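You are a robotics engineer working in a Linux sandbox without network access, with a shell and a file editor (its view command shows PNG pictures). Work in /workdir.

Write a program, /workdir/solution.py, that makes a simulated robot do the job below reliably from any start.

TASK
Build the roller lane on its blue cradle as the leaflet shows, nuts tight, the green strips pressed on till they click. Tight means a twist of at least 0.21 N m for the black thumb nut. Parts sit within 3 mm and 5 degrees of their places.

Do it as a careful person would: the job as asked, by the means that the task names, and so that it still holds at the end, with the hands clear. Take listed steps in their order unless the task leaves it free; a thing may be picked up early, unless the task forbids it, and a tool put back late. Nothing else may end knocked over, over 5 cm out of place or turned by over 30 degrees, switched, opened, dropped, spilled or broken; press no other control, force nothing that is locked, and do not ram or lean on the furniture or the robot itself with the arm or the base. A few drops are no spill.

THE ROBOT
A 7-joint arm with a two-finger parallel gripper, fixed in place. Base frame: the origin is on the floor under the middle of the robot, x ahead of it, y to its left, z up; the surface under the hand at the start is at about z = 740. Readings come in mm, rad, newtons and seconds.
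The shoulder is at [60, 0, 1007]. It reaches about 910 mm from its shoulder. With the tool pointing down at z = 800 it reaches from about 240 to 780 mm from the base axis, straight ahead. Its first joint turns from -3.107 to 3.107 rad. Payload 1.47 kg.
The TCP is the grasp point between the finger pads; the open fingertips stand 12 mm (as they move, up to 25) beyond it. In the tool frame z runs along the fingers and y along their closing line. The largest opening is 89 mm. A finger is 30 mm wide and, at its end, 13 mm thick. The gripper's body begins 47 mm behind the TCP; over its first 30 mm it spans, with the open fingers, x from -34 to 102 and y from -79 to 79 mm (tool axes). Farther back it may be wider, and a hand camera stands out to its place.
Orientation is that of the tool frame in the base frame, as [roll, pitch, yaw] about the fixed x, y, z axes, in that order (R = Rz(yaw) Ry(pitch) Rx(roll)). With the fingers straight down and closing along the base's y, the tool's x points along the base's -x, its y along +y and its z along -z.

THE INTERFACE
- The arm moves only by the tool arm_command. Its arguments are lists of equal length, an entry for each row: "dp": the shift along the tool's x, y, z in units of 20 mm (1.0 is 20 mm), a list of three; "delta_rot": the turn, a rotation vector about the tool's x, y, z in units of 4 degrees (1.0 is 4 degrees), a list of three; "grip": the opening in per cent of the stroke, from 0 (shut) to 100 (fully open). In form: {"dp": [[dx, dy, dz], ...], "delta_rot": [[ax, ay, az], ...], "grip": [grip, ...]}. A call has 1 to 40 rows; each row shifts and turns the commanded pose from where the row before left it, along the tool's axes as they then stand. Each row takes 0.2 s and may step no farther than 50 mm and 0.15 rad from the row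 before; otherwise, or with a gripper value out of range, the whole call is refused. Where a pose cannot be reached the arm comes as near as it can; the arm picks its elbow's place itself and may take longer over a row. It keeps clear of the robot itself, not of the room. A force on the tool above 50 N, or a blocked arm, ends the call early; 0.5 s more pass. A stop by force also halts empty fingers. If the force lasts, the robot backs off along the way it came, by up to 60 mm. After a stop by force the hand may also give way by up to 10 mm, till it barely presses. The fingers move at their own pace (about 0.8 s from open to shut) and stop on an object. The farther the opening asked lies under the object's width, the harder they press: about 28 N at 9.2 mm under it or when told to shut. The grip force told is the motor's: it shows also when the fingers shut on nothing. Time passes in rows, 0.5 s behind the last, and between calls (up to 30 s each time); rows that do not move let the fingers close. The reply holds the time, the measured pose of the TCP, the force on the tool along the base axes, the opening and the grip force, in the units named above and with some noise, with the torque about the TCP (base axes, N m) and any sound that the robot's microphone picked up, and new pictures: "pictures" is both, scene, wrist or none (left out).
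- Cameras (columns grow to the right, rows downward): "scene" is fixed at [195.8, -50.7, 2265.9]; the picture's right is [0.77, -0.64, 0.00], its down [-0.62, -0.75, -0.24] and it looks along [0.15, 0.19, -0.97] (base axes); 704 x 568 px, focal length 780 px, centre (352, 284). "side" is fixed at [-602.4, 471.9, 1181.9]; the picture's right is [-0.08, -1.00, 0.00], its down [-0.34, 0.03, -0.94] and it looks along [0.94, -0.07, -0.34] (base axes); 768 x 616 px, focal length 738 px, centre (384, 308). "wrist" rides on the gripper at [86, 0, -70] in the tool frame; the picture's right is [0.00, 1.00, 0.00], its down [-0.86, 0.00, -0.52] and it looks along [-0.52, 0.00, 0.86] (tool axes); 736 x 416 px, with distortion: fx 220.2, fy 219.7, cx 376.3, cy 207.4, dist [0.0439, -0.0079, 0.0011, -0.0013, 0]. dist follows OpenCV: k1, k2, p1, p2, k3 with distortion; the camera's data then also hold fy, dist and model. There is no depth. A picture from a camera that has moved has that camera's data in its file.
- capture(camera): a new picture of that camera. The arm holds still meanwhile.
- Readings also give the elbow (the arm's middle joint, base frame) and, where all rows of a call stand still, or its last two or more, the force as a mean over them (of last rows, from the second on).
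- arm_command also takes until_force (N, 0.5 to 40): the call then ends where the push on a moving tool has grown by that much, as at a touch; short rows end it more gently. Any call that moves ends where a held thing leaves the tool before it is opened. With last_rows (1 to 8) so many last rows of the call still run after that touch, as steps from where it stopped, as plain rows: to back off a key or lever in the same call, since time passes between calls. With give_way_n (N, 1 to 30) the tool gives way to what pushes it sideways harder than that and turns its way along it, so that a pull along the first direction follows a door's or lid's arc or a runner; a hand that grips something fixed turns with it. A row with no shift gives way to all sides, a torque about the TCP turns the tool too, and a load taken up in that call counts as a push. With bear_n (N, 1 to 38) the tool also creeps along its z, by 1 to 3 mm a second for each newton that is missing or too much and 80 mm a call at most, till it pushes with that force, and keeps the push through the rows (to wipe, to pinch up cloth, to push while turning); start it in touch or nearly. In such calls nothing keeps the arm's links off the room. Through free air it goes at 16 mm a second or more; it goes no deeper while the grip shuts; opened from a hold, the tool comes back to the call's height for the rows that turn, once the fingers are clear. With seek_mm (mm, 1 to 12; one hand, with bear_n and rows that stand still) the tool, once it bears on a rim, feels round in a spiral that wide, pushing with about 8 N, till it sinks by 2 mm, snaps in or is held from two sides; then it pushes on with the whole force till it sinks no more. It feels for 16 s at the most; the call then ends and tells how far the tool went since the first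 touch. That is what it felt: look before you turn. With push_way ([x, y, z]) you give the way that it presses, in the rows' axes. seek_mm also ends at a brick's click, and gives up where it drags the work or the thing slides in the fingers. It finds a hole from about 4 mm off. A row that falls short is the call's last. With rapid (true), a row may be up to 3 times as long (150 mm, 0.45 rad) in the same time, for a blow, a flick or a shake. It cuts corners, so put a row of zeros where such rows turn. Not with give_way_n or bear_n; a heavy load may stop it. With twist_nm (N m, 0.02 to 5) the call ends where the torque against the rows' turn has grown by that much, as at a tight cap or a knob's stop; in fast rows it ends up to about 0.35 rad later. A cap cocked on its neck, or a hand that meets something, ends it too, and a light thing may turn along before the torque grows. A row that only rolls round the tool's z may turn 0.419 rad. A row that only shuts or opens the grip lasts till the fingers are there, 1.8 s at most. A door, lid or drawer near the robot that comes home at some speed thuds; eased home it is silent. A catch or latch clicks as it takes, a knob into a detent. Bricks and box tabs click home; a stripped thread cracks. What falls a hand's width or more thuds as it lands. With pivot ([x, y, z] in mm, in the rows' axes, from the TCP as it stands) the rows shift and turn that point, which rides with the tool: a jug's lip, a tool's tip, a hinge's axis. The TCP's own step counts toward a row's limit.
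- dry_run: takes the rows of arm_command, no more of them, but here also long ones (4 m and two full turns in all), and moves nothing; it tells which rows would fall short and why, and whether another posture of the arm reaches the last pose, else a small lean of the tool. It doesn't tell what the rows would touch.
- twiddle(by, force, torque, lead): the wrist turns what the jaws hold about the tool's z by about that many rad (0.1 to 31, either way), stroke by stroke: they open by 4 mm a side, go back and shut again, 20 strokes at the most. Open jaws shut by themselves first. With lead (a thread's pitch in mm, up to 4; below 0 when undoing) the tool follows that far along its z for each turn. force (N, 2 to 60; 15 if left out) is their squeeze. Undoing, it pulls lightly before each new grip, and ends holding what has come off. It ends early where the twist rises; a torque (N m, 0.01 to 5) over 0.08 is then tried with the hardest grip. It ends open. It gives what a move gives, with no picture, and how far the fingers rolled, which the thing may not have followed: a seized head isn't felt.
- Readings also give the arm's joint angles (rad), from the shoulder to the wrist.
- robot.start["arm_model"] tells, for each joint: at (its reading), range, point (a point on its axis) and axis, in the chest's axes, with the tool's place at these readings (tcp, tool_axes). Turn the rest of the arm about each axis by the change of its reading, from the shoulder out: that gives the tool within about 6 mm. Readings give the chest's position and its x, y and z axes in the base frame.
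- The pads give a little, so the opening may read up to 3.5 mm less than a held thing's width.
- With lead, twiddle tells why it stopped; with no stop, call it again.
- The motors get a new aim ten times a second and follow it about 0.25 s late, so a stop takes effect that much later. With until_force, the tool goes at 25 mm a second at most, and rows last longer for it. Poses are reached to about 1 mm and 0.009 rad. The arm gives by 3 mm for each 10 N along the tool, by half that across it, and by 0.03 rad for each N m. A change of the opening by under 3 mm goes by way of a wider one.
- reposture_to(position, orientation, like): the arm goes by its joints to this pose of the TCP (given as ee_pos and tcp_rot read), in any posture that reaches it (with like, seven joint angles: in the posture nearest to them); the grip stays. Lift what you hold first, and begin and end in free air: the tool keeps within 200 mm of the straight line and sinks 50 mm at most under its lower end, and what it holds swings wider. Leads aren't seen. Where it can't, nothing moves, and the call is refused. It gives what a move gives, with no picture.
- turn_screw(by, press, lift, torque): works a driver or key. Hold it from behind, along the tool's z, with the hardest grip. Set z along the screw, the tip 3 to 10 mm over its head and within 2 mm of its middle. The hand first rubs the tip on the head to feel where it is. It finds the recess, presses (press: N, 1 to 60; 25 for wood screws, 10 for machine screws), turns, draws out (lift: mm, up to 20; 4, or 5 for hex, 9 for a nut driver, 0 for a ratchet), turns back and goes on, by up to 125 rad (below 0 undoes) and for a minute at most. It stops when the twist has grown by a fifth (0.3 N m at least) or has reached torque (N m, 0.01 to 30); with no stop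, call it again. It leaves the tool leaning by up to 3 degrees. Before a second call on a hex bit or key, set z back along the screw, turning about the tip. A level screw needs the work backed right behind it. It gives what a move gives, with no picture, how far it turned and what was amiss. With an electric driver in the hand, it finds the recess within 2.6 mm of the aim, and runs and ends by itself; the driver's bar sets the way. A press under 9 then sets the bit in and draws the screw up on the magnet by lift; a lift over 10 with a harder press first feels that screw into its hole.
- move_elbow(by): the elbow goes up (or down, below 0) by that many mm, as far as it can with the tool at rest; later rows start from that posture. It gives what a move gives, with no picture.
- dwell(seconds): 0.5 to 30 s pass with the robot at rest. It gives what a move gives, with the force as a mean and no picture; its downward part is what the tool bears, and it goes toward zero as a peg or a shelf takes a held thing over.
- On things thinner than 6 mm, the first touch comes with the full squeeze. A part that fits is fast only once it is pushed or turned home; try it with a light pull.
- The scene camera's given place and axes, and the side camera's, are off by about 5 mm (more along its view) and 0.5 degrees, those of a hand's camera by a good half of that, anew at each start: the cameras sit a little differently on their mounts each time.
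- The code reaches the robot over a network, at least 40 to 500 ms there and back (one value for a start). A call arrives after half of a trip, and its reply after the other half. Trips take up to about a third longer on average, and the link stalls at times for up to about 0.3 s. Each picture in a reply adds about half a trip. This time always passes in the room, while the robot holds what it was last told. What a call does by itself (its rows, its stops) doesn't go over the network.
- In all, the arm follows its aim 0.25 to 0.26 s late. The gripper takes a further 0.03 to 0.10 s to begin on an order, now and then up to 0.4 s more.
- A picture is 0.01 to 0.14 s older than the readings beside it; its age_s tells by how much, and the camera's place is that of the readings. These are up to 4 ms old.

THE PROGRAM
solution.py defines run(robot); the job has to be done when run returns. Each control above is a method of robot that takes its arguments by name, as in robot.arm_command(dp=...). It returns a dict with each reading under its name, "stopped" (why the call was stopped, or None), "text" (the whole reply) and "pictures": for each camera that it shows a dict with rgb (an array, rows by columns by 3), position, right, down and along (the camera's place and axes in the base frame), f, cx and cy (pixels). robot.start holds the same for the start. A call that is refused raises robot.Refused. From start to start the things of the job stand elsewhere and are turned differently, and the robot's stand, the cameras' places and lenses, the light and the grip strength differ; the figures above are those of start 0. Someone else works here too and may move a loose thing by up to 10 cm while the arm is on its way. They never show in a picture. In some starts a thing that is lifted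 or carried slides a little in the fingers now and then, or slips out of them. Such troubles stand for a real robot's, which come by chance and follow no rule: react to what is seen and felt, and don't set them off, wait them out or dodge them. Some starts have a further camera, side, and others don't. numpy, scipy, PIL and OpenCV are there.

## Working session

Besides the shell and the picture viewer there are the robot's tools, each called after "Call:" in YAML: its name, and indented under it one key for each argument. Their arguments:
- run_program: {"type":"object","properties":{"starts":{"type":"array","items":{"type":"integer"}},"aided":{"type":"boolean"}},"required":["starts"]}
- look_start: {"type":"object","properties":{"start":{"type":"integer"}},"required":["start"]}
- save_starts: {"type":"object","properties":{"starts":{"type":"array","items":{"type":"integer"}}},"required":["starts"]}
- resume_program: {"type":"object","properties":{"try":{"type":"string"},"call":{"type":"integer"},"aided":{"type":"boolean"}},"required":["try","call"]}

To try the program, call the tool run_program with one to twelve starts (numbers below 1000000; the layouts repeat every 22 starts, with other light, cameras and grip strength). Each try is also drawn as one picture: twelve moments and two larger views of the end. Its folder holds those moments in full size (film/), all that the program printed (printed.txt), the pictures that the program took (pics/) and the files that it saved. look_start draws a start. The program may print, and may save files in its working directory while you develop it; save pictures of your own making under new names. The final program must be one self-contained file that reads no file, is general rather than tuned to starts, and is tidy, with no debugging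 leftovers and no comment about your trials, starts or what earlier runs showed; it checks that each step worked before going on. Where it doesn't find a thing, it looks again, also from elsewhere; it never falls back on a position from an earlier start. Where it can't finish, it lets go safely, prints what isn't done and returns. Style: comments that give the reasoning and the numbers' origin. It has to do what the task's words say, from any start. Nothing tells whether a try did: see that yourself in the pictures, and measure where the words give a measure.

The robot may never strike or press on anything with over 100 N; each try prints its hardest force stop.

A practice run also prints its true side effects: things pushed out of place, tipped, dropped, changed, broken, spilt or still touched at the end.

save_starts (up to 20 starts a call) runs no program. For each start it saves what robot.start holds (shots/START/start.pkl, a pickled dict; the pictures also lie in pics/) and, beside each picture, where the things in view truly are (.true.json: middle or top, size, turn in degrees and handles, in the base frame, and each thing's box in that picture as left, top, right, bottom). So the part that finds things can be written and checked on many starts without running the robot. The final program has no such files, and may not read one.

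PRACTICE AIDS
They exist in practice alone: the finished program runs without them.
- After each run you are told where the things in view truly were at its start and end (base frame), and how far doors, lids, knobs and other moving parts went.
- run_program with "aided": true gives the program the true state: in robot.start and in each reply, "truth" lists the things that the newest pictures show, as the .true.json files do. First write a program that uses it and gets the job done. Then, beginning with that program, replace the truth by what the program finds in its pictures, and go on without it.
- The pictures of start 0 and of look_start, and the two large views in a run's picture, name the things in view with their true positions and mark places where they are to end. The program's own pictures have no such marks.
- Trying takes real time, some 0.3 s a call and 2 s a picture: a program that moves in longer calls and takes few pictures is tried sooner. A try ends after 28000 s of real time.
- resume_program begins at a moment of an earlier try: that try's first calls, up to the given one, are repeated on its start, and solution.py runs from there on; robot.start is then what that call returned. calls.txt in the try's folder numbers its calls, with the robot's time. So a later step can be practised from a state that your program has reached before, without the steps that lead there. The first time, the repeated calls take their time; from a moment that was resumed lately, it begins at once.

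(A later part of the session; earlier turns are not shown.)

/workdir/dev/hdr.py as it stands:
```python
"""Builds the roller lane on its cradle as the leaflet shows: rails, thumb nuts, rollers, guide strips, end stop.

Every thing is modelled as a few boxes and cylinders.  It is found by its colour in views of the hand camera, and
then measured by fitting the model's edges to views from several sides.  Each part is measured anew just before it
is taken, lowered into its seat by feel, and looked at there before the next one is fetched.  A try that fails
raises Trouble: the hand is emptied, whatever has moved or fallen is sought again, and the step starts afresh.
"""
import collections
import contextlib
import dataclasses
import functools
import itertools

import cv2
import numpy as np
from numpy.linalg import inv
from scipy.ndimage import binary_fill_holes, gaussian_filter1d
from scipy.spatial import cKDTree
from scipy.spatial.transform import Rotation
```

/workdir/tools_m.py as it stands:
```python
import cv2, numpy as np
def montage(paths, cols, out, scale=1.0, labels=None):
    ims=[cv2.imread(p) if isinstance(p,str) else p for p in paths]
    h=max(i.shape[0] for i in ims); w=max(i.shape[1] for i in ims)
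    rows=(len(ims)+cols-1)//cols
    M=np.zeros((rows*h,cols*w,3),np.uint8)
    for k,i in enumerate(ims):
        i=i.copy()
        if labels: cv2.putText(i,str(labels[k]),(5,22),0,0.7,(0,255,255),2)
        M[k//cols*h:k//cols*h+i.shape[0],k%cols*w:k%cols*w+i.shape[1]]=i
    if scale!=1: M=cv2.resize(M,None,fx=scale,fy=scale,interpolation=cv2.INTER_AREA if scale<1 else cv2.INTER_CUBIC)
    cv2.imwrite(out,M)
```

```bash
cd /workdir && cat src/60_bench.py && cat src/80_build.py
```

```text
# ---------------------------------------------------------------- what lies where

SITE = (-660, 680), (-240, 520)                     # the part of the bench about the cradle that is in reach
LEVEL = (20, 20, 0.3, 0.2, 0.2, 10)                 # doubt about a thing that lies flat on the bench
LOOSE = (20, 20, 10, 8, 8, 10)                      # and about one that may lie on something


@dataclasses.dataclass(eq=False)
class Thing:
    kind: Kind
    pose: np.ndarray
    fitted: bool = False                            # it is built in
    put_by: bool = False                            # it lies where the robot has laid it down
    fast: bool = False                              # it has clicked, or has held against a pull
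    tried: list = dataclasses.field(default_factory=list)       # tool poses from which it could not be taken

    @property
    def middle(self):
        return apply(self.pose, self.kind.shape.middle)


def at_rest(T, rest):
    """The pose `rest` at the place and heading of T."""
    L = T @ inv(rest)
    return shift(*L[:2, 3], BENCH) @ spin(2, heading(L[:3, 0])) @ rest


def bottom(shape, T):
    return apply(T, shape.hull)[:, 2].min()


class Bench:
    """The things that are known, and the questions that can be asked about them."""

    def __init__(self):
        self.things, self.site, self.plan, self.inland = [], None, None, None

    def shapes(self, but=None):
        return [(t.kind.shape, t.pose) for t in self.things if t is not but]

    def forget(self, *things):
        self.things = [t for t in self.things if t not in things]

    def loose(self, kind=None):
        return [t for t in self.things if t.kind.grips and not t.fitted and kind in (None, t.kind)]

    def missing(self, kind):
        return kind.count - sum(t.kind is kind for t in self.things)

    def lacking(self):
        """The kinds of part of which not all are known."""
        return [kind for kind in SOUGHT if kind.grips and self.missing(kind)]

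    def room(self, shape, T, but=None, most=6.0):
        """How near the shape at T comes to the bench or to a known thing, up to `most`."""
        return min([bottom(shape, T) - BENCH + 1.5, most] + [gap(shape, T, *other, most) for other in self.shapes(but)])

    def match(self, thing, views):
        return match(thing.kind.shape, thing.pose, views, self.shapes(thing))

    def refit(self, thing, views, doubt, about, reach):
        """The thing's pose as the views show it, and how well they bear that out."""
        shape, others = thing.kind.shape, self.shapes(thing)
        T = fit(shape, thing.pose, views, doubt, about, others, reach)
        agreement, moved = match(shape, T, views, others)[0], T
        if thing.kind in (RAILS, STRIPS):
            moved = slid(shape, T, views)
        if distance(moved, T) > 7:
            moved = fit(shape, moved, views, doubt, about, others, reach)
            better = match(shape, moved, views, others)[0]
            if better > agreement + 0.025:          # else its ends are out of sight, and nothing speaks for a slide
                return moved, better
        return T, agreement

    def follow(self, thing, views, reach):
        """Fits a thing that has at most been pushed about.  One view can tell that."""
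        return self.refit(thing, views, LEVEL, frame(R=thing.pose[:3, :3].T), reach)

    def measure(self, thing, views, reach=10.0):
        """Fits a thing that may also have been raised or tipped."""
        shape, others = thing.kind.shape, self.shapes(thing)
        views = sorted(views, key=lambda v: -v.sharpness(thing.middle))[:4]
        # Its height shows only from two sides.  From one, a shaded flank would pass for a smaller, farther thing.
        if sum(Outline(view, shape, thing.pose, others).share > 0.35 for view in views) < 2:
            return self.follow(thing, views, reach)
        T, agreement = self.refit(thing, views, LOOSE, np.eye(4), reach)
        # Lying flat is by far the likeliest, and a fit that takes it for granted is the more exact.
        for rest, _ in thing.kind.rests:
            level = at_rest(T, rest)
            # It may seem tipped by 7 degrees, and a long thing by 7 mm at its ends.
            if distance(level, T) < 2.5 and angle_between(level, T) < min(7, 400 / shape.radius):
                T = fit(shape, level, views, LEVEL, inv(rest), others, 0)
                return T, match(shape, T, views, others)[0]
        return T, agreement

    def valleys(self, views):
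        """Poses in view between two built-in rollers, where a third does not stand out by its colour.

        It has sunk between them, or lies on both rails, or on one."""
        laid = [t.pose for t in self.things if t.fitted and t.kind in (WHITES, REDS)]
        poses = [frame((A[:3, 3] + B[:3, 3]) / 2, A[:3, :3]) @ shift(x, 0, z) @ spin(2, yaw) @ spin(1, -1.3 * x)
                 for A, B in itertools.combinations(laid, 2) if distance(A, B) < 50
                 for x, z in ((0, 9), (0, 17), (8, 15), (-8, 15)) for yaw in (-5, 5)]
        return [T for T in poses if sum(view.sharpness(T[:3, 3]) > 0.5 for view in views) > 1]

    def credit(self, kind, T, views):
        """How far a guess at a lost part is to be believed, apart from its outline (0 to 1)."""
        seats = [self.things[0].pose @ seat for other, seat in STEPS if other is kind]
        if kind is STOPS:                                           # its holder is not sought, and may be anywhere
            seats.append(at_rest(T, kind.rests[0][0]))
        if any(distance(T, lifted(seat, 4)) < 8 for seat in seats):
            return 1.0
        # Anywhere else it can neither float nor sink into the lane by more than the error of its fit.
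        sunk = min(gap(kind.shape, T, t.kind.shape, t.pose) for t in self.things if t.fitted) < -4
        if sunk or self.room(kind.shape, T, most=8) >= 8:
            return 0.4
        # From above, a round shadow differs from an upright nut only in having no stem.
        if kind is NUTS and T[2, 2] > 0.9 and match(NUT.coats[1], T, views, self.shapes())[0] < 0.1:
            return 0.6
        return 1.0

    def guesses(self, kind, plan, anywhere, hints=()):
        """Where more of the kind may be, each with how well that is borne out, the best first."""
        found, count = [], self.missing(kind) + 2
        reach = 40 if kind is LEAFLETS else 10                      # no level plane shows the leaflet sharply
        alike = (kind.shape.colour, "yellow" if kind is NUTS else None)
        taken = [(t.kind.shape, t.pose) for t in self.things if t.kind is not HOLDERS and t.kind.shape.colour in alike]
        for rest, height in kind.rests if anywhere else kind.rests[:1]:
            span = 1 if kind is NUTS and abs(rest[2, 2]) > 0.9 else kind.span          # upright, it is round
            for score, T in plan.candidates(kind.shape, rest, height, span, count, taken, not anywhere):
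                for start in [T] if kind.twin is None else [T, T @ kind.twin]:
                    if anywhere and not self.on_bench(T):
                        continue
                    if kind is STOPS:                               # so tall a plate is smeared by up to 20 mm
                        start = self.follow(Thing(kind, start), plan.views, 20)[0]
                    pose, agreement = self.measure(Thing(kind, start), plan.views, reach)
                    found.append((score * agreement, pose))
        if anywhere:
            # These have no score from the plan.  One that is there agrees by 0.7, else by 0.4 at most.
            for T in list(hints) + (self.valleys(plan.views) if kind in (WHITES, REDS) else []):
                pose, agreement = self.measure(Thing(kind, T), plan.views, 5)
                found.append((agreement / 2, pose))
            found = [(quality * self.credit(kind, T, plan.views), T) for quality, T in found]
        known, best = [t.pose for t in self.things if t.kind is kind], []
        for quality, pose in sorted(found, key=lambda f: -f[0]):
            if not plan.overlaps(kind.shape, pose, known):
                known.append(pose)
                best.append((quality, Thing(kind, pose)))
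        return best

    def plan_of(self, views, near=None, half=300):
        """The views' plan of the whole site, or of a square about a point."""
        area = SITE if near is None else [(c - half, c + half) for c in apply(inv(self.site), near)[:2]]
        return Plan(views, self.site, *area)

    def discover(self, plan, kinds=SOUGHT, anywhere=False, hints=()):
        """Seeks what is missing as it is laid out at first; `anywhere` also fallen over and on other things.

        Returns the guesses that were too doubtful, each with its quality."""
        doubtful = []
        for kind in filter(self.missing, kinds):
            for quality, thing in self.guesses(kind, plan, anywhere, hints)[:self.missing(kind)]:
                if quality <= kind.least:
                    doubtful.append((quality, thing))
                    continue
                self.things.append(thing)
                # Away from the lane, the stop stands upright only in its holder.
                if kind is STOPS and thing.pose[2, 2] > 0.99 and gap(STOP, thing.pose, LANE, self.things[0].pose) > 0:
                    self.things = [t for t in self.things if t.kind is not HOLDERS] + [Thing(HOLDERS, thing.pose)]
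        return doubtful

    def track_tray(self, views):
        """The tray stands loose, and a finger may have pushed it.  In its place it matches by over 0.4."""
        for tray in [t for t in self.things if t.kind is TRAYS and self.match(t, views)[1] > 0.5]:
            pose, agreement = self.follow(tray, views, 10)
            if agreement > 0.3:
                tray.pose = pose
            else:
                self.forget(tray)
                self.discover(self.plan_of(views, tray.middle), [TRAYS])
                self.things += [tray] * self.missing(TRAYS)

    def recheck(self, views, near=None):
        """Forgets the loose things (about that point) which are in plain view and yet not there."""
        self.track_tray(views)
        gone = []
        for thing in self.loose():
            if near is None or np.linalg.norm(thing.middle - near) < 110 + thing.kind.shape.radius:
                agreement, share = self.match(thing, views)
                if share > 0.6 and agreement < 0.4:
                    thing.pose, agreement = self.measure(thing, views)
                    gone += [thing] if agreement < 0.4 else []
        self.forget(*gone)
        return gone

    def chart(self, views):
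        """Notes how far each spot of the site is from the bench's edges.  Whatever stands on it counts as bench."""
        self.plan = plan = Plan(views, self.site, *SITE, cell=5.0)
        top = np.uint8(cv2.blur(plan.layer(0, "brown")[0], (5, 5)) > 0.4)
        for shape, T in self.shapes():
            top |= cv2.dilate(plan.footprint(shape, T), np.ones((5, 5)))
        top = np.uint8(binary_fill_holes(cv2.morphologyEx(top, cv2.MORPH_CLOSE, np.ones((7, 7)))))
        self.inland = cv2.distanceTransform(np.pad(top, 1), cv2.DIST_L2, 3)[1:-1, 1:-1] * plan.cell

    def away_from(self, point):
        """How far each spot of the chart is from the point."""
        return np.linalg.norm(self.plan.xy - apply(inv(self.site), point)[:2], axis=2)

    def on_bench(self, T, margin=5):
        return self.inland.flat[self.away_from(T[:3, 3]).argmin()] > margin

    def inshore(self, T, margin=140):
        """T, moved level to the nearest spot that is about that far from the bench's edges."""
        cost = self.away_from(T[:3, 3]) - 2 * np.minimum(self.inland, margin)
        spot = apply(self.site, (*self.plan.xy.reshape(-1, 2)[cost.argmin()], 0))
        moved = frame((*spot[:2], T[2, 3]), T[:3, :3])
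        return moved if distance(moved, T) > 20 else T

    def ways_out(self, thing):
        """Shifts that bring a thing into the open, the best first, each with the stroke of a finger on its top.

        Lengthwise it slides along with the finger.  Sideways a round thing rolls, and goes half as far."""
        shape, ways = thing.kind.shape, []
        lengthwise = heading(thing.pose[:3, np.argmax(shape.hi - shape.lo)])

        def room(T, lift):
            return min(gap(shape, lifted(T, lift), *other, 25) for other in self.shapes(thing))

        for turn in (0, 180, -10, 10, 170, 190) + ((90, 270) if shape.cylinders else ()):
            rolls = turn in (90, 270)
            for length in (4, 8, 12) if rolls else range(15, 250, 15):
                way = apply(spin(2, lengthwise + turn), (length, 0, 0))
                T = frame(way) @ thing.pose
                if room(T, 2) < min(room(thing.pose, 2), 0) - 2 or not self.on_bench(T, 45):
                    break
                ways.append((length / 25 + 2 * bool(turn % 90) - room(T, 9), way, way * (1 + rolls)))
        return [way[1:] for way in sorted(ways, key=lambda way: way[0])]

    def free_spots(self, thing, rest, lane, shoulder, count=30):
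        """Poses in which the thing can be put by: well on the bench, clear of all else, near the robot."""
        plan, shape, spots = self.plan, thing.kind.shape, []
        taken = plan.footprint(LANE, lane)
        for other in self.shapes(thing):
            taken |= plan.footprint(*other)
        room = np.minimum(cv2.distanceTransform(1 - taken, cv2.DIST_L2, 3) * plan.cell, self.inland / 2.5)
        half = plan.cell * int(shape.radius / plan.cell + 8)
        stencil = Plan([], np.eye(4), (-half, half + 1), (-half, half + 1), plan.cell)
        away = self.away_from(shoulder)
        for yaw in range(0, 180, 30):
            clear = cv2.erode(room, stencil.footprint(shape, spin(2, yaw) @ rest), borderValue=0)
            # Laid square to the bench's front edge, a roller cannot roll toward it.
            cost = np.abs(away - 470) + 8 * np.maximum(35 - clear, 0) + abs(yaw - 90)
            cost[(clear < 15) | (away > 700)] = np.inf
            while np.isfinite(cost.min()):
                xy = plan.xy[np.unravel_index(cost.argmin(), cost.shape)]
                spots.append((cost.min(), self.site @ shift(*xy) @ spin(2, yaw)))
                cost[np.linalg.norm(plan.xy - xy, axis=2) < 80] = np.inf
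        return [T @ spin(2, side) @ rest for _, T in sorted(spots, key=lambda s: s[0])[:count] for side in (0, 180)]


# ---------------------------------------------------------------- building the lane

THREAD_PITCH = 1.25            # M8; a nut sinks by this much in a turn
TIGHT = (0.31, 0.31, 0.27)     # N m: the 0.21 asked and room for the reading's noise; less if the pads slip first
SEEK = 3.5                     # how far a part that is caught feels round: twice the error of the pictures
TRIES = 12                     # for each part


def sits(thing, seat, slack=0.0):
    """Whether the thing is in its seat, or at most `slack` over it.

    Studs, slots and the pocket leave a part 1 mm of play, and one that has missed them lies at least
    5 mm off.  The limits lie between the two, as pictures tell a place to about 1.5 mm."""
    off = inv(seat) @ thing.pose
    axis = 2 if thing.kind is NUTS else 0              # a nut or a roller may stand at any turn about its own axis
    aligned = off[axis, axis] if len(thing.kind.turns) == 1 else abs(off[axis, axis])
    return np.linalg.norm(off[:2, 3]) < 4 and -4 < off[2, 3] < slack + 3 and aligned > np.cos(np.radians(4)) \
        and (off[2, 2] > 0.99 or thing.kind in (WHITES, REDS))


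class Builder(Worker):
    """The leaflet's steps, each checked before the next."""

    def __init__(self, robot):
        super().__init__(robot)
        self.parts = [None] * len(STEPS)               # the thing that each step has built in
        self.amiss = False                             # the last try failed, so the cradle is measured anew

    def seat(self, step):
        return self.cradle.pose @ STEPS[step][1]

    def clear_lane(self):
        """Puts by whatever would be in the way of the lane, or could hardly be got at beside it."""
        bench = self.bench
        for thing in bench.loose():
            if thing.kind is RAILS or thing not in bench.things \
                    or gap(thing.kind.shape, thing.pose, LANE, self.cradle.pose, 45) >= 45:
                continue
            turn = max(step for step, (kind, _) in enumerate(STEPS) if kind is thing.kind)
            ghosts = [Thing(STEPS[step][0], self.seat(step)) for step in range(turn)]
            in_the_way = any(gap(thing.kind.shape, thing.pose, t.kind.shape, t.pose) < 5 for t in ghosts)
            bench.things += ghosts
            grasp = None if in_the_way else self.plan(thing, [thing.pose], 2 * AWKWARD)
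            del bench.things[-len(ghosts):]
            if grasp is None or grasp.cost > AWKWARD and self.plan(thing, [thing.pose], grasp.cost - 2):
                self.put_by(thing)

    def insert(self, seat):
        """Lowers the held part into its seat by feel; where it is caught, tries a little to the side."""
        arm, thing, kind, snaps = self.arm, self.held, self.held.kind, self.arm.snaps
        clear = kind.entry + 9 + kind.sag              # allows for a slide in the fingers that was not seen
        agreement, share = self.bench.match(self.cradle, [self.carry(seat, clear + 5)])
        if share > 0.12 and agreement < 0.15 and not self.amiss:
            raise Trouble("the cradle is not where it was")

        def height():
            self.check_hold()
            return thing.pose[2, 3] - seat[2, 3]

        for x, y in kind.probes:
            arm.settle(lifted(seat @ shift(x, y), clear) @ self.grip, 6)
            arm.feel(-clear - 11, 10 if kind is STRIPS else 5)
            if kind is not STRIPS and kind.home < height() < kind.entry + 9:
                arm.seek(SEEK)
                arm.feel(-max(height(), 0) - 4, 7)
            if kind.press and height() < kind.home and (arm.snaps == snaps if kind is STRIPS else height() > 2):
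                arm.feel(-max(height(), 0) - 8, kind.press)            # the arm gives by 6 mm at 20 N
            # Only the click tells that a strip is on: one that is merely jammed also holds against a light pull.
            thing.fast = arm.snaps > snaps
            if thing.fast if kind is STRIPS else height() < kind.home:
                return
            if height() >= kind.entry + 9:
                raise Trouble(f"the {kind.name} has slid in the fingers, or something lies in its seat")
            if arm.feel(clear - height(), 10, 4):
                self.let_go()
                raise Trouble(f"the {kind.name} is jammed and has to be taken anew")
        raise Trouble(f"the {kind.name} does not go into its seat")

    def roll(self, degrees, sink=0.0, **how):
        """Turns the tool about its own axis, in rows just under the 0.419 rad that are allowed."""
        n = int(abs(degrees) / 23) + 1
        return self.arm.rows([self.arm.aim @ shift(z=sink * k / n) @ spin(2, degrees * k / n)
                              for k in range(1, n + 1)], **how)

    def tighten(self, nut):
        """Runs the nut down in long strokes with a light grip, then twists it tight."""
        arm = self.arm
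        # The pads then cover 8 mm of the head, and stay over the rail's teeth till the nut is down.
        top = nut.pose[:3, 3] + 61 * UP
        T = hand_down(top, self.toward_robot(top))
        arm.jaws(39)
        self.travel(lifted(T, 25))
        arm.settle(lifted(T, 15))
        arm.lower(15)
        for _ in range(9):                             # 7.4 mm of thread are 7.4 strokes of 290 degrees
            self.roll(-145 - arm.roll)
            # Asked 3.5 mm under the head's width, the pads slip on it before the thread can come to harm.
            arm.jaws(26.5)
            seated = self.roll(290, THREAD_PITCH * 290 / 360, twist_nm=0.1)
            arm.jaws(39)
            if seated:
                break
        self.roll(-60 - arm.roll)
        for torque in TIGHT:
            arm.note(self.robot.twiddle(by=20, force=15, torque=torque, lead=THREAD_PITCH))
            arm.aim, arm.opening = arm.pose, arm.width
            nut.fast = "torque asked" in str(arm.reply["stopped"])
            if nut.fast:
                break
        arm.move(lifted(arm.aim, 30), 8)

    def inspect(self, thing, step):
        """Looks how the thing sits at its seat."""
        bench, kind = self.bench, thing.kind
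        # It is sought first in the seat itself, turned the way it went in.
        turn = min(kind.turns, key=lambda turn: angle_between(self.seat(step) @ spin(2, turn), thing.pose))
        thing.pose = self.seat(step) @ spin(2, turn)
        for away in (170, 220):
            views = self.look_closely(thing, away)
            if kind in (RAILS, NUTS):
                self.track_cradle(views)
            thing.pose, agreement = bench.measure(thing, views)
            if agreement > 0.3 and sits(thing, self.seat(step)):
                return
        if agreement < 0.4:
            self.lose(thing, "is not in its seat")
        raise Trouble(f"the {kind.name} does not sit right")

    def check_rollers(self):
        """The strips will lock the rollers in, so first all must still be in their slots."""
        views = [view for x in (-80, 80) for view in self.look_about(apply(self.cradle.pose, (x, 0, 37)), 190)]
        self.track_cradle(views)
        for step, thing in enumerate(self.parts):
            if STEPS[step][0] in (WHITES, REDS):
                thing.pose, agreement = self.bench.measure(thing, views, 4)
                if agreement < 0.3 or not sits(thing, self.seat(step)):
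                    thing.fitted, self.parts[step] = False, None
                    self.inspect(thing, step)
                    thing.fitted, self.parts[step] = True, thing

    def stand_up(self, strip):
        """Stands a strip that has fallen over across the lane, on two nuts.

        That takes a quarter turn about its length and leaves the hand level, for which there is room
        only so high over the bench.  Let go 10 degrees short of upright, it settles by itself."""
        views = self.look_closely(strip)
        T = self.bench.measure(strip, views)[0]
        T = T if T[2, 1] > 0 else T @ spin(2, 180)
        # A seam runs along its flank 6 mm from the groove's side, which has to end up below.
        strip.pose = T @ inv(LYING_STRIP) @ spin(2, 180 * np.argmax(seam_depths(T, views))) @ LYING_STRIP
        goal = self.pick(strip, [self.cradle.pose @ shift(x, y, 64) @ spin(2, yaw) @ spin(0, 10)
                                 for x in (-100, 100) for y in (-30, 30) for yaw in (90, 270)], RISKY)
        if goal is None:
            self.put_by(strip)
            raise Trouble("the strip had to be laid down and taken anew")
        self.put_down(goal)
        strip.pose = goal @ spin(0, -10)

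    def bring(self, step):
        """Fetches a part for the step, and leaves it in its seat."""
        kind, seat = STEPS[step][0], self.seat(step)
        parts = sorted(self.bench.loose(kind), key=lambda t: np.linalg.norm(t.middle - seat[:3, 3]))
        if not parts:
            raise Trouble(f"no {kind.name} was found")
        seats = [seat @ spin(2, turn) for turn in kind.turns]
        # A part that lies on the lane must go first.  Else one with a plain grasp does, which frees the others.
        if gap(kind.shape, parts[0].pose, LANE, self.cradle.pose) > 0:
            grasps = [self.plan(t, seats, AWKWARD) for t in parts]
            parts = [parts[np.argmin([max(g.cost, 2) if g else np.inf for g in grasps])]]
        thing = parts[0]
        if kind is STRIPS and thing.pose[2, 2] < 0.7:
            self.stand_up(thing)
        goal = self.pick(thing, seats, np.inf if thing.put_by or kind is STOPS else AWKWARD)
        if goal is None:
            self.put_by(thing)
            raise Trouble(f"the {kind.name} had to be laid down and taken anew")
        self.insert(goal)
        if kind is RAILS:
            # With the play of their holes, the rails could pinch the rollers' hubs; so each is drawn outward.
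            self.arm.move(frame(2.5 * goal[:3, 1]) @ self.arm.aim, 1)
        self.let_go()
        # If it has ended up somewhat to one side, then it has dragged the cradle along.
        if np.linalg.norm((thing.pose - goal)[:2, 3]) > 2.5:
            self.track_cradle(self.look_about(self.cradle.middle, 230))
            goal = self.seat(step) @ inv(seat) @ goal
        # The seat has centred it, but only the touch has told its height.
        thing.pose = lifted(goal, max(thing.pose[2, 3] - goal[2, 3], 7 if kind is NUTS else 0))
        return thing

    def install(self, step):
        """One try at a step."""
        bench, kind = self.bench, STEPS[step][0]
        if bench.missing(kind):
            self.search()
        if kind is RAILS:
            self.clear_lane()
        for other in bench.loose():
            if other.kind is not kind and gap(other.kind.shape, other.pose, kind.shape, self.seat(step)) < 5:
                self.put_by(other)
        if kind is STRIPS and STEPS[step - 1][0] is not STRIPS:
            self.check_rollers()
        # After a mishap the part may be in place already, or the nut on its thread.
        there = [t for t in bench.loose(kind)
                 if sits(t, self.seat(step), 8 if kind is NUTS else 0) and (t.fast or kind is not STRIPS)]
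        thing = there[0] if there else self.bring(step)
        if kind is NUTS:
            self.tighten(thing)
        self.inspect(thing, step)
        if kind is NUTS and not thing.fast:
            raise Trouble("the nut does not get tight")
        thing.fitted, self.parts[step] = True, thing

    def build(self):
        """Goes on with the first step that is not done, and sets things right after each try that fails."""
        failures = collections.Counter()
        while None in self.parts and max(failures.values(), default=0) < TRIES:
            step = self.parts.index(None)
            try:
                self.empty_hand()
                if not self.cradle:
                    self.survey()
                elif self.amiss:
                    self.track_cradle(self.look_about(self.cradle.middle, 230))
                    if failures[step] in (3, 5):       # something may lie in the way that is thought to be elsewhere
                        self.search()
                self.install(step)
                self.amiss = False
            except (Trouble, self.robot.Refused) as trouble:
                print(f"Part {step + 1} ({STEPS[step][0].name}): {trouble}.")
                failures[step] += 1
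                self.amiss = True

    def withdraw(self):
        """Leaves the hand empty and well over the bench."""
        with contextlib.suppress(Trouble, self.robot.Refused):
            if self.held and self.holds():
                self.put_down(next(self.havens))
        with contextlib.suppress(Trouble, self.robot.Refused):
            if self.held:
                self.arm.feel(BENCH - self.held.pose[2, 3], 4, 4)
                self.let_go()
            self.arm.move(lifted(self.arm.aim, max(1, BENCH + 200 - self.arm.aim[2, 3])))


def run(robot):
    builder = Builder(robot)
    try:
        builder.build()
    finally:
        builder.withdraw()
    undone = [f"{step + 1} ({kind.name})" for step, (kind, _) in enumerate(STEPS) if not builder.parts[step]]
    print("Not done: parts " + ", ".join(undone) + "." if undone else "The lane is built.")
```

```bash
cd /workdir && cat dev/lib.py dev/hook.py mk.sh; ls runs | tail -15; cat runs/032_start268/log.txt | tail -60
```

```text
import pickle,glob,sys,time
sys.path.insert(0,'/workdir')
for f in ['dev/hdr.py']+sorted(glob.glob('src/*.py')): exec(compile(open(f).read(),f,'exec'))
from tools_m import montage
cv2.setNumThreads(1)
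np.set_printoptions(suppress=True,precision=2,linewidth=200)
def mkviews(V,cam):
    return [View(v['pic'],cam,(hand(round(v['w'])),frame(v['p'],v['R']))) for v in V]
COL=dict(wood=(30,60,110),tan=(90,170,220),brass=(0,140,255),pale=(255,255,255),dark=(200,0,200),blue=(255,80,0),green=(0,255,0),red=(0,0,255),yellow=(0,255,255))
def classes(m):
    im=np.zeros(m['wood'].shape+(3,))
    for k,c in COL.items():
        a=(m[k]/(255 if m[k].dtype==np.uint8 else 1))[...,None]*(0.5 if k=='dark' else 1); im=im*(1-a)+a*np.array(c)
    return im.astype(np.uint8)
def draw(v,things,s=1,im=None):
    if im is None: im=cv2.resize((255*(v.rgb[...,::-1]/255)**0.75).astype(np.uint8),None,fx=s,fy=s,interpolation=cv2.INTER_CUBIC)
    for sh,T in things:
        o=Outline(v,sh,T)
        for (x,y),r in zip((o.uv+0.5)*s-0.5,o.rim): cv2.circle(im,(int(x*16),int(y*16)),12,(0,255,255) if r else (255,0,255),-1,cv2.LINE_AA,4)
    return im
OFFS={'cradle':shift(x=37,z=17.5),'rail':shift(y=-8,z=17),'guide strip':shift(z=11),'end stop':spin(2,90)@shift(z=33),'thumb nut':shift(z=22)}
KINDS={k.name:k for k in SOUGHT+[CRADLES,HOLDERS]}
class Run:
    """a finished try: views by capture number (1-based), states by call"""
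    def __init__(s,name):
        s.d='runs/'+name; s.meta=pickle.load(open(s.d+'/meta.pkl','rb')); s.cam=Camera()
        s.files=sorted(glob.glob(s.d+'/pics/*_wrist.png'),key=lambda f:int(f.split('/')[-1].split('_')[0]))[-len(s.meta):]
        try: c=pickle.load(open(s.d+'/cal.pkl','rb')); s.cam.mount,s.cam.votes=c['mount'],c['votes']
        except Exception: pass
    def view(s,k):
        m=s.meta[k-1]; v=View(dict(m['pic'],rgb=cv2.imread(s.files[k-1])[...,::-1].copy()),s.cam,(hand(round(m['w'])),frame(m['p'],m['R']))); v.truth=m['truth']; v.tool=frame(m['p'],m['R']); return v
    def builder(s,call):
        d=pickle.load(open(f'{s.d}/state_{call}.pkl','rb'))
        class R: pass
        r=R(); r.start=pickle.load(open('shots/0/start.pkl','rb')); r.start['arm_model']=d['model']; w=Builder(r); b=w.bench
        b.things=[Thing(KINDS[n],*q) for n,*q in d['things']]; w.parts=[None if i is None else b.things[i] for i in d['parts']]
        b.site,b.inland=d['site'],d['inland']; b.plan=Plan([],b.site,*SITE,cell=5.0); w.cradle=b.things[0]; w.camera=s.cam; return w
def true_pose(v,kind,near):
    c=[t for t in v.truth if kind.name.split()[-1] in t['name']]
    if not c: return None
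    t=min(c,key=lambda t:np.linalg.norm(t['centre']-near[:3,3])); off=OFFS.get(kind.name,np.eye(4))
    return min((frame(t['centre'])@spin(2,t['yaw']+a)@inv(off) for a in (0,180)),key=lambda T:angle_between(T,near))
def crop(v,things,p,s=4,half=70):
    im=draw(v,things,s); u=v.project(np.array([p]))[0]*s; im=cv2.copyMakeBorder(im,*[half*s]*4,cv2.BORDER_CONSTANT); x,y=int(np.clip(u[0],0,736*s)),int(np.clip(u[1],0,416*s))
    return im[y:y+2*half*s,x:x+2*half*s]


# ======== development hook (not part of the final program)
import pickle, sys, time, traceback, re
np.set_printoptions(suppress=True, precision=1, linewidth=200)
import builtins
LOG=[]
def _log(*a,**k):
    if not LOG: LOG.append(open('log.txt','w'))
    builtins.print(*a,file=LOG[0],flush=True)
def print(*a,file=None,**k):
    if file is not None: return builtins.print(*a,file=file,**k)
    _log(*a)
    if str(a[0]).startswith(('Part','Not done','The lane')): builtins.print(f'{SPY.t:.0f}',re.sub(r' \(.*?\): (the (white |red |thumb |guide |end )?(roller|nut|strip|stop|rail) )?',' ',str(a[0])).replace('a move ended early (stopped in row','row')[:60],flush=True)
SKIP=('t','ee_pos','tcp_rot','contact_force','torque','width','gripper_force','joint angles','elbow','chest position','chest axes',"joints allow a turn about the tool's z of",'mean force','truth')
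class Spy:
    def __init__(s,robot): s.r=robot; s.start=robot.start; s.Refused=robot.Refused; s.log=open('moves.txt','w'); s.n=0; s.t=0; s.truth=[]; s.pics=0; s.last=robot.start; s.meta=[]
    def __getattr__(s,name):
        f=getattr(s.r,name)
        def call(**kw):
            s.n+=1
            try: r=f(**kw)
            except s.Refused as e:
                print(f'{s.t:.0f} #{s.n} REFUSED {name} {e}'); raise
            s.t=r.get('t',s.t)
            if name=='capture':
                s.pics+=1; s.truth=r.get('truth',[])
                s.meta.append(dict(n=s.n,p=s.last['ee_pos'],R=pose_of(s.last)[:3,:3],w=s.last['width'],pic={k:v for k,v in r['pictures']['wrist'].items() if k!='rgb'},truth=s.truth))
                pickle.dump(s.meta,open('meta.pkl','wb'))
                print(f'{s.t:.1f} #{s.n} capture {s.pics}',file=s.log,flush=True); return r
            s.last=r
            extra=[l[:110] for l in r['text'].split('\n') if l.split(':')[0] not in SKIP]
            o={k:v for k,v in kw.items() if k not in('dp','delta_rot','grip','position','orientation','like')}
            line=f"{s.t:.1f} #{s.n} {name[:4]} n={len(kw.get('dp',[]))} {o or ''} p={r['ee_pos']} F={r['contact_force']} M={r['torque']} w={r['width']} q3={r['joint angles'][2]:.2f} q7={r['joint angles'][6]:.2f} {extra or ''}"
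            print(line,file=s.log,flush=True)
            if (r['stopped'] and not o) or 'heard' in r or name=='twiddle': print('     ',line)
            return r
        return call
OFF={'cradle':shift(x=37,z=17.5),'rail':shift(y=-8,z=17),'guide strip':shift(z=11),'end stop':spin(2,90)@shift(z=33),'thumb nut':shift(z=22)}
def vs_truth(kind,T):
    X=T@OFF.get(kind.name,np.eye(4)); c=[t for t in SPY.truth if kind.name.split()[-1] in t['name']]
    if not c: return ''
    t=min(c,key=lambda t:np.linalg.norm(t['centre']-X[:3,3])); e=X[:3,:3].T@(X[:3,3]-t['centre'])
    return f" err{e} yaw {(heading(X[:3,0])-t['yaw']+90)%180-90:.1f} tilt {t['tilt']} " if np.linalg.norm(e)<40 else ' no truth'
def rel(T):
    D=inv(B.bench.site)@T; return f"{D[:3,3]} y{heading(D[:3,0]):.1f} p{np.degrees(np.arcsin(np.clip(D[2,0],-1,1))):.1f} r{np.degrees(np.arcsin(np.clip(D[2,1],-1,1))):.1f}"
def say(*a): _log(f'{SPY.t:.0f} #{SPY.n} p{SPY.pics}',*a)
def after(cls,name,f):
    old=getattr(cls,name)
    def new(self,*a,**k):
        t=time.process_time(); r=old(self,*a,**k); f(self,r,time.process_time()-t,*a,**k); return r
    setattr(cls,name,new)
def before(cls,name,f):
    old=getattr(cls,name)
    def new(self,*a,**k): f(self,*a,**k); return old(self,*a,**k)
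    setattr(cls,name,new)
def _m(tag):
    def f(self,r,dt,thing,views,*a,**k):
        if thing in self.things: say('  '+tag,len(views),thing.kind.name,rel(r[0]),f'm{r[1]:.2f} moved {distance(thing.pose,r[0]):.1f}',vs_truth(thing.kind,r[0]))
    return f
after(Bench,'measure',_m('measure')); after(Bench,'follow',_m('follow'))
after(Bench,'match',lambda s,r,dt,t,v: t.kind is CRADLES and say(f'  cradle match {r[0]:.2f} share {r[1]:.2f}'))
after(Arm,'seek',lambda s,r,dt,*a: say('  seek',rel(s.pose@inv(B.grip)),s.reply['stopped'][:50] if s.reply['stopped'] else None))
KINDS={k.name:k for k in SOUGHT+[CRADLES,HOLDERS]}
def dump(s,step):
    say(f'==== STEP {step+1}',STEPS[step][0].name)
    b=s.bench; pickle.dump(dict(things=[(t.kind.name,t.pose,t.fitted,t.put_by,t.fast) for t in b.things],parts=[b.things.index(t) if t else None for t in s.parts],site=b.site,inland=b.inland,mount=s.camera.mount,votes=s.camera.votes,level=s.camera.level,model=SPY.start['arm_model'],step=step,aim=s.arm.aim),open(f'state_{SPY.n+N0}.pkl','wb'))
def restore(s,f):
    d=pickle.load(open(f,'rb')); b=s.bench; b.things=[Thing(KINDS[n],*r) for n,*r in d['things']]; s.parts=[None if i is None else b.things[i] for i in d['parts']]
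    b.site,b.inland,s.camera.mount,s.camera.votes,s.camera.level=[d[k] for k in('site','inland','mount','votes','level')]; b.plan=Plan([],b.site,*SITE,cell=5.0); s.cradle=b.things[0]; return d
N0=0
before(Builder,'install',dump)
after(Bench,'guesses',lambda s,r,dt,k,plan,anywhere,hints=(): anywhere and say('  guesses',k.name,[(round(q,2),rel(t.pose)) for q,t in r[:3]]))
before(Worker,'unwind',lambda s: max(np.abs(s.arm.reply['joint angles'])[[2,4]])>1.3 and say('UNWIND',s.arm.reply['joint angles']))
def _d(self,r,dt,plan,kinds=None,anywhere=False,hints=()):
    say('discover',len(plan.views),anywhere,f'{dt:.0f}s missing',{k.name:self.missing(k) for k in SOUGHT if self.missing(k)})
    for t in self.things:
        if not hasattr(t,'told'): t.told=1; print('      ',t.kind.name,rel(t.pose))
after(Bench,'discover',_d)
after(Bench,'recheck',lambda s,r,dt,*a: r and say('GONE',[(t.kind.name,rel(t.pose)) for t in r]))
after(Worker,'survey',lambda s,r,dt: (say('mount',s.camera.mount[:3],np.degrees(s.camera.mount[3:]).round(2).tolist(),s.camera.tint.round(2).tolist()),pickle.dump(dict(mount=s.camera.mount,votes=s.camera.votes,cradle=s.cradle.pose),open('cal.pkl','wb'))))
def _p(s,r,dt,thing,goals,*a):
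    if r is None: (dt>2 or sys._getframe(2).f_code.co_name=='approach') and say('  plan',thing.kind.name,'None',f'{dt:.1f}s')
    else:
        D=inv(thing.pose)@r.tool
        if (dt>2 or r.cost>2) and sys._getframe(2).f_code.co_name=='approach': say('  plan',thing.kind.name,D[:3,3],'dir',D[:3,2].round(2).tolist(),r.opening,f'cost {r.cost:.1f}',f'roll {s.kin.roll(r.tool):.0f} {dt:.1f}s')
after(Worker,'plan',_p)
before(Worker,'pick',lambda s,t,g,*a: say('PICK',t.kind.name,rel(t.pose)))
before(Worker,'drag',lambda s,t: say('DRAG',t.kind.name,rel(t.pose)))
after(Arm,'wipe',lambda s,r,dt,way,f: say('  wipe',way@B.bench.site[:3,:3],rel(s.pose),s.reply['contact_force'],s.reply['stopped']))
before(Worker,'put_down',lambda s,g: say('PUT DOWN',rel(g)))
before(Worker,'search',lambda s,near=None: say('SEARCH',near))
_sl=slide_in_fingers
def slide_in_fingers(shape,T,pads,view):
    r=_sl(shape,T,pads,view); say('  slide',r[:3,3],f'{np.degrees(np.arcsin(r[0,2])):.0f} deg','planned',vs_truth(B.held.kind,T)); return r
def _f(s,r,dt,dz,force,step=1):
    if B.held is not None: say('  feel',r,rel(s.pose@inv(B.grip)),'F',s.reply['contact_force'],'M',s.reply['torque'])
    elif r: say('  feel empty stopped',rel(s.pose))
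after(Arm,'feel',_f)
after(Builder,'roll',lambda s,r,dt,*a,**k: r and say('  roll stopped',rel(s.arm.pose),s.arm.reply['torque']))
_init=Builder.__init__
def _i(self,robot):
    global B; B=self; _init(self,robot)
Builder.__init__=_i
_run=run
def run(robot):
    global SPY; SPY=Spy(robot); t=time.time()
    try: _run(SPY)
    except Exception: traceback.print_exc(file=sys.stdout)
    say('END cpu',round(time.process_time()),'real',round(time.time()-t))
import sys
#!/bin/sh
cat dev/hdr.py src/*.py > final.py
if [ "$1" = final ]; then cp final.py solution.py; else cat final.py dev/hook.py $1 > solution.py; fi
python3 -m pyflakes final.py 2>/dev/null; python3 -c "import solution"
031_start265
031_start266
031_start267
032_start268
032_start269
032_start270
032_start271
032_start272
032_start273
032_start274
032_start275
032_start276
032_start277
032_start278
032_start279
2300 #1281 p296 PICK red roller [-422.9  210.3   10.9] y20.2 p-0.0 r-0.0
2312 #1289 p299   measure 3 red roller [-422.7  210.7   10.8] y20.2 p-0.0 r-0.0 m0.92 moved 0.5 
2312 #1289 p299   plan red roller None 1.0s
2312 #1289 p299 PICK red roller [-422.7  210.7   10.8] y20.2 p-0.0 r-0.0
2320 #1297 p302   measure 3 red roller [-422.8  210.7   10.9] y20.2 p-0.1 r-0.0 m0.92 moved 0.2 
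2320 #1297 p302   plan red roller None 4.2s
2320 #1297 p302 DRAG red roller [-422.8  210.7   10.9] y20.2 p-0.1 r-0.0
Part 14 (red roller): there is no way to get at the red roller.
2357 #1303 p305   follow 3 cradle [ 2.3 -3.7 -0. ] y-1.6 p-0.1 r0.0 m0.76 moved 0.3 
2357 #1303 p305 ==== STEP 14 red roller
2357 #1303 p305 PICK red roller [-422.8  210.7   10.9] y20.2 p-0.1 r-0.0
2369 #1311 p308   measure 3 red roller [-422.7  210.6   10.8] y20.2 p-0.0 r-0.0 m0.94 moved 0.2 
2369 #1311 p308   plan red roller None 1.5s
2369 #1311 p308 PICK red roller [-422.7  210.6   10.8] y20.2 p-0.0 r-0.0
2380 #1319 p311   measure 3 red roller [-422.5  210.6   10.9] y20.2 p-0.0 r-0.0 m0.94 moved 0.2 
2380 #1319 p311   plan red roller None 6.1s
2380 #1319 p311 DRAG red roller [-422.5  210.6   10.9] y20.2 p-0.0 r-0.0
Part 14 (red roller): there is no way to get at the red roller.
2416 #1325 p314   follow 3 cradle [ 2.3 -3.6  0. ] y-1.6 p-0.0 r0.0 m0.74 moved 0.1 
2416 #1325 p314 ==== STEP 14 red roller
2416 #1325 p314 PICK red roller [-422.5  210.6   10.9] y20.2 p-0.0 r-0.0
2427 #1333 p317   measure 3 red roller [-422.5  210.6   11. ] y20.2 p-0.1 r-0.0 m0.92 moved 0.1 
2427 #1333 p317   plan red roller None 1.4s
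2427 #1333 p317 PICK red roller [-422.5  210.6   11. ] y20.2 p-0.1 r-0.0
2437 #1341 p320   measure 3 red roller [-422.7  210.6   10.9] y20.2 p-0.0 r-0.0 m0.94 moved 0.2 
2437 #1341 p320   plan red roller None 5.8s
2437 #1341 p320 DRAG red roller [-422.7  210.6   10.9] y20.2 p-0.0 r-0.0
Part 14 (red roller): there is no way to get at the red roller.
2474 #1347 p323   follow 3 cradle [ 2.6 -3.6 -0. ] y-1.6 p-0.1 r0.0 m0.75 moved 0.3 
2474 #1347 p323 ==== STEP 14 red roller
2474 #1347 p323 PICK red roller [-422.7  210.6   10.9] y20.2 p-0.0 r-0.0
2485 #1355 p326   measure 3 red roller [-422.6  210.8   10.9] y20.4 p-0.0 r-0.0 m0.83 moved 0.2 
2485 #1355 p326   plan red roller None 1.5s
2485 #1355 p326 PICK red roller [-422.6  210.8   10.9] y20.4 p-0.0 r-0.0
2496 #1363 p329   measure 3 red roller [-422.5  210.5   10.9] y20.1 p-0.1 r-0.0 m0.93 moved 0.3 
2496 #1363 p329   plan red roller None 4.0s
2496 #1363 p329 DRAG red roller [-422.5  210.5   10.9] y20.1 p-0.1 r-0.0
Part 14 (red roller): there is no way to get at the red roller.
2532 #1369 p332   follow 3 cradle [ 2.4 -3.7 -0. ] y-1.6 p-0.1 r0.0 m0.77 moved 0.3 
2532 #1369 p332 ==== STEP 14 red roller
2532 #1369 p332 PICK red roller [-422.5  210.5   10.9] y20.1 p-0.1 r-0.0
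2545 #1377 p335   measure 3 red roller [-422.6  210.6   10.9] y20.2 p-0.1 r-0.0 m0.93 moved 0.1 
2545 #1377 p335   plan red roller None 1.1s
2545 #1377 p335 PICK red roller [-422.6  210.6   10.9] y20.2 p-0.1 r-0.0
2555 #1385 p338   measure 3 red roller [-422.6  210.5   10.9] y20.1 p-0.0 r-0.0 m0.94 moved 0.1 
2555 #1385 p338   plan red roller None 4.3s
2555 #1385 p338 DRAG red roller [-422.6  210.5   10.9] y20.1 p-0.0 r-0.0
Part 14 (red roller): there is no way to get at the red roller.
2592 #1391 p341   follow 3 cradle [ 2.1 -3.7 -0. ] y-1.6 p-0.1 r0.0 m0.75 moved 0.3 
2592 #1391 p341 ==== STEP 14 red roller
2592 #1391 p341 PICK red roller [-422.6  210.5   10.9] y20.1 p-0.0 r-0.0
2604 #1399 p344   measure 3 red roller [-422.6  210.5   10.9] y20.2 p-0.1 r-0.0 m0.94 moved 0.1 
2604 #1399 p344   plan red roller None 1.1s
2604 #1399 p344 PICK red roller [-422.6  210.5   10.9] y20.2 p-0.1 r-0.0
2613 #1407 p347   measure 3 red roller [-422.4  210.6   10.9] y20.2 p-0.1 r-0.0 m0.93 moved 0.2 
2613 #1407 p347   plan red roller None 4.2s
2613 #1407 p347 DRAG red roller [-422.4  210.6   10.9] y20.2 p-0.1 r-0.0
Part 14 (red roller): there is no way to get at the red roller.
Not done: parts 14 (red roller), 15 (guide strip), 16 (guide strip), 17 (end stop).
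2644 #1408 p347 END cpu 1149 real 4165
```

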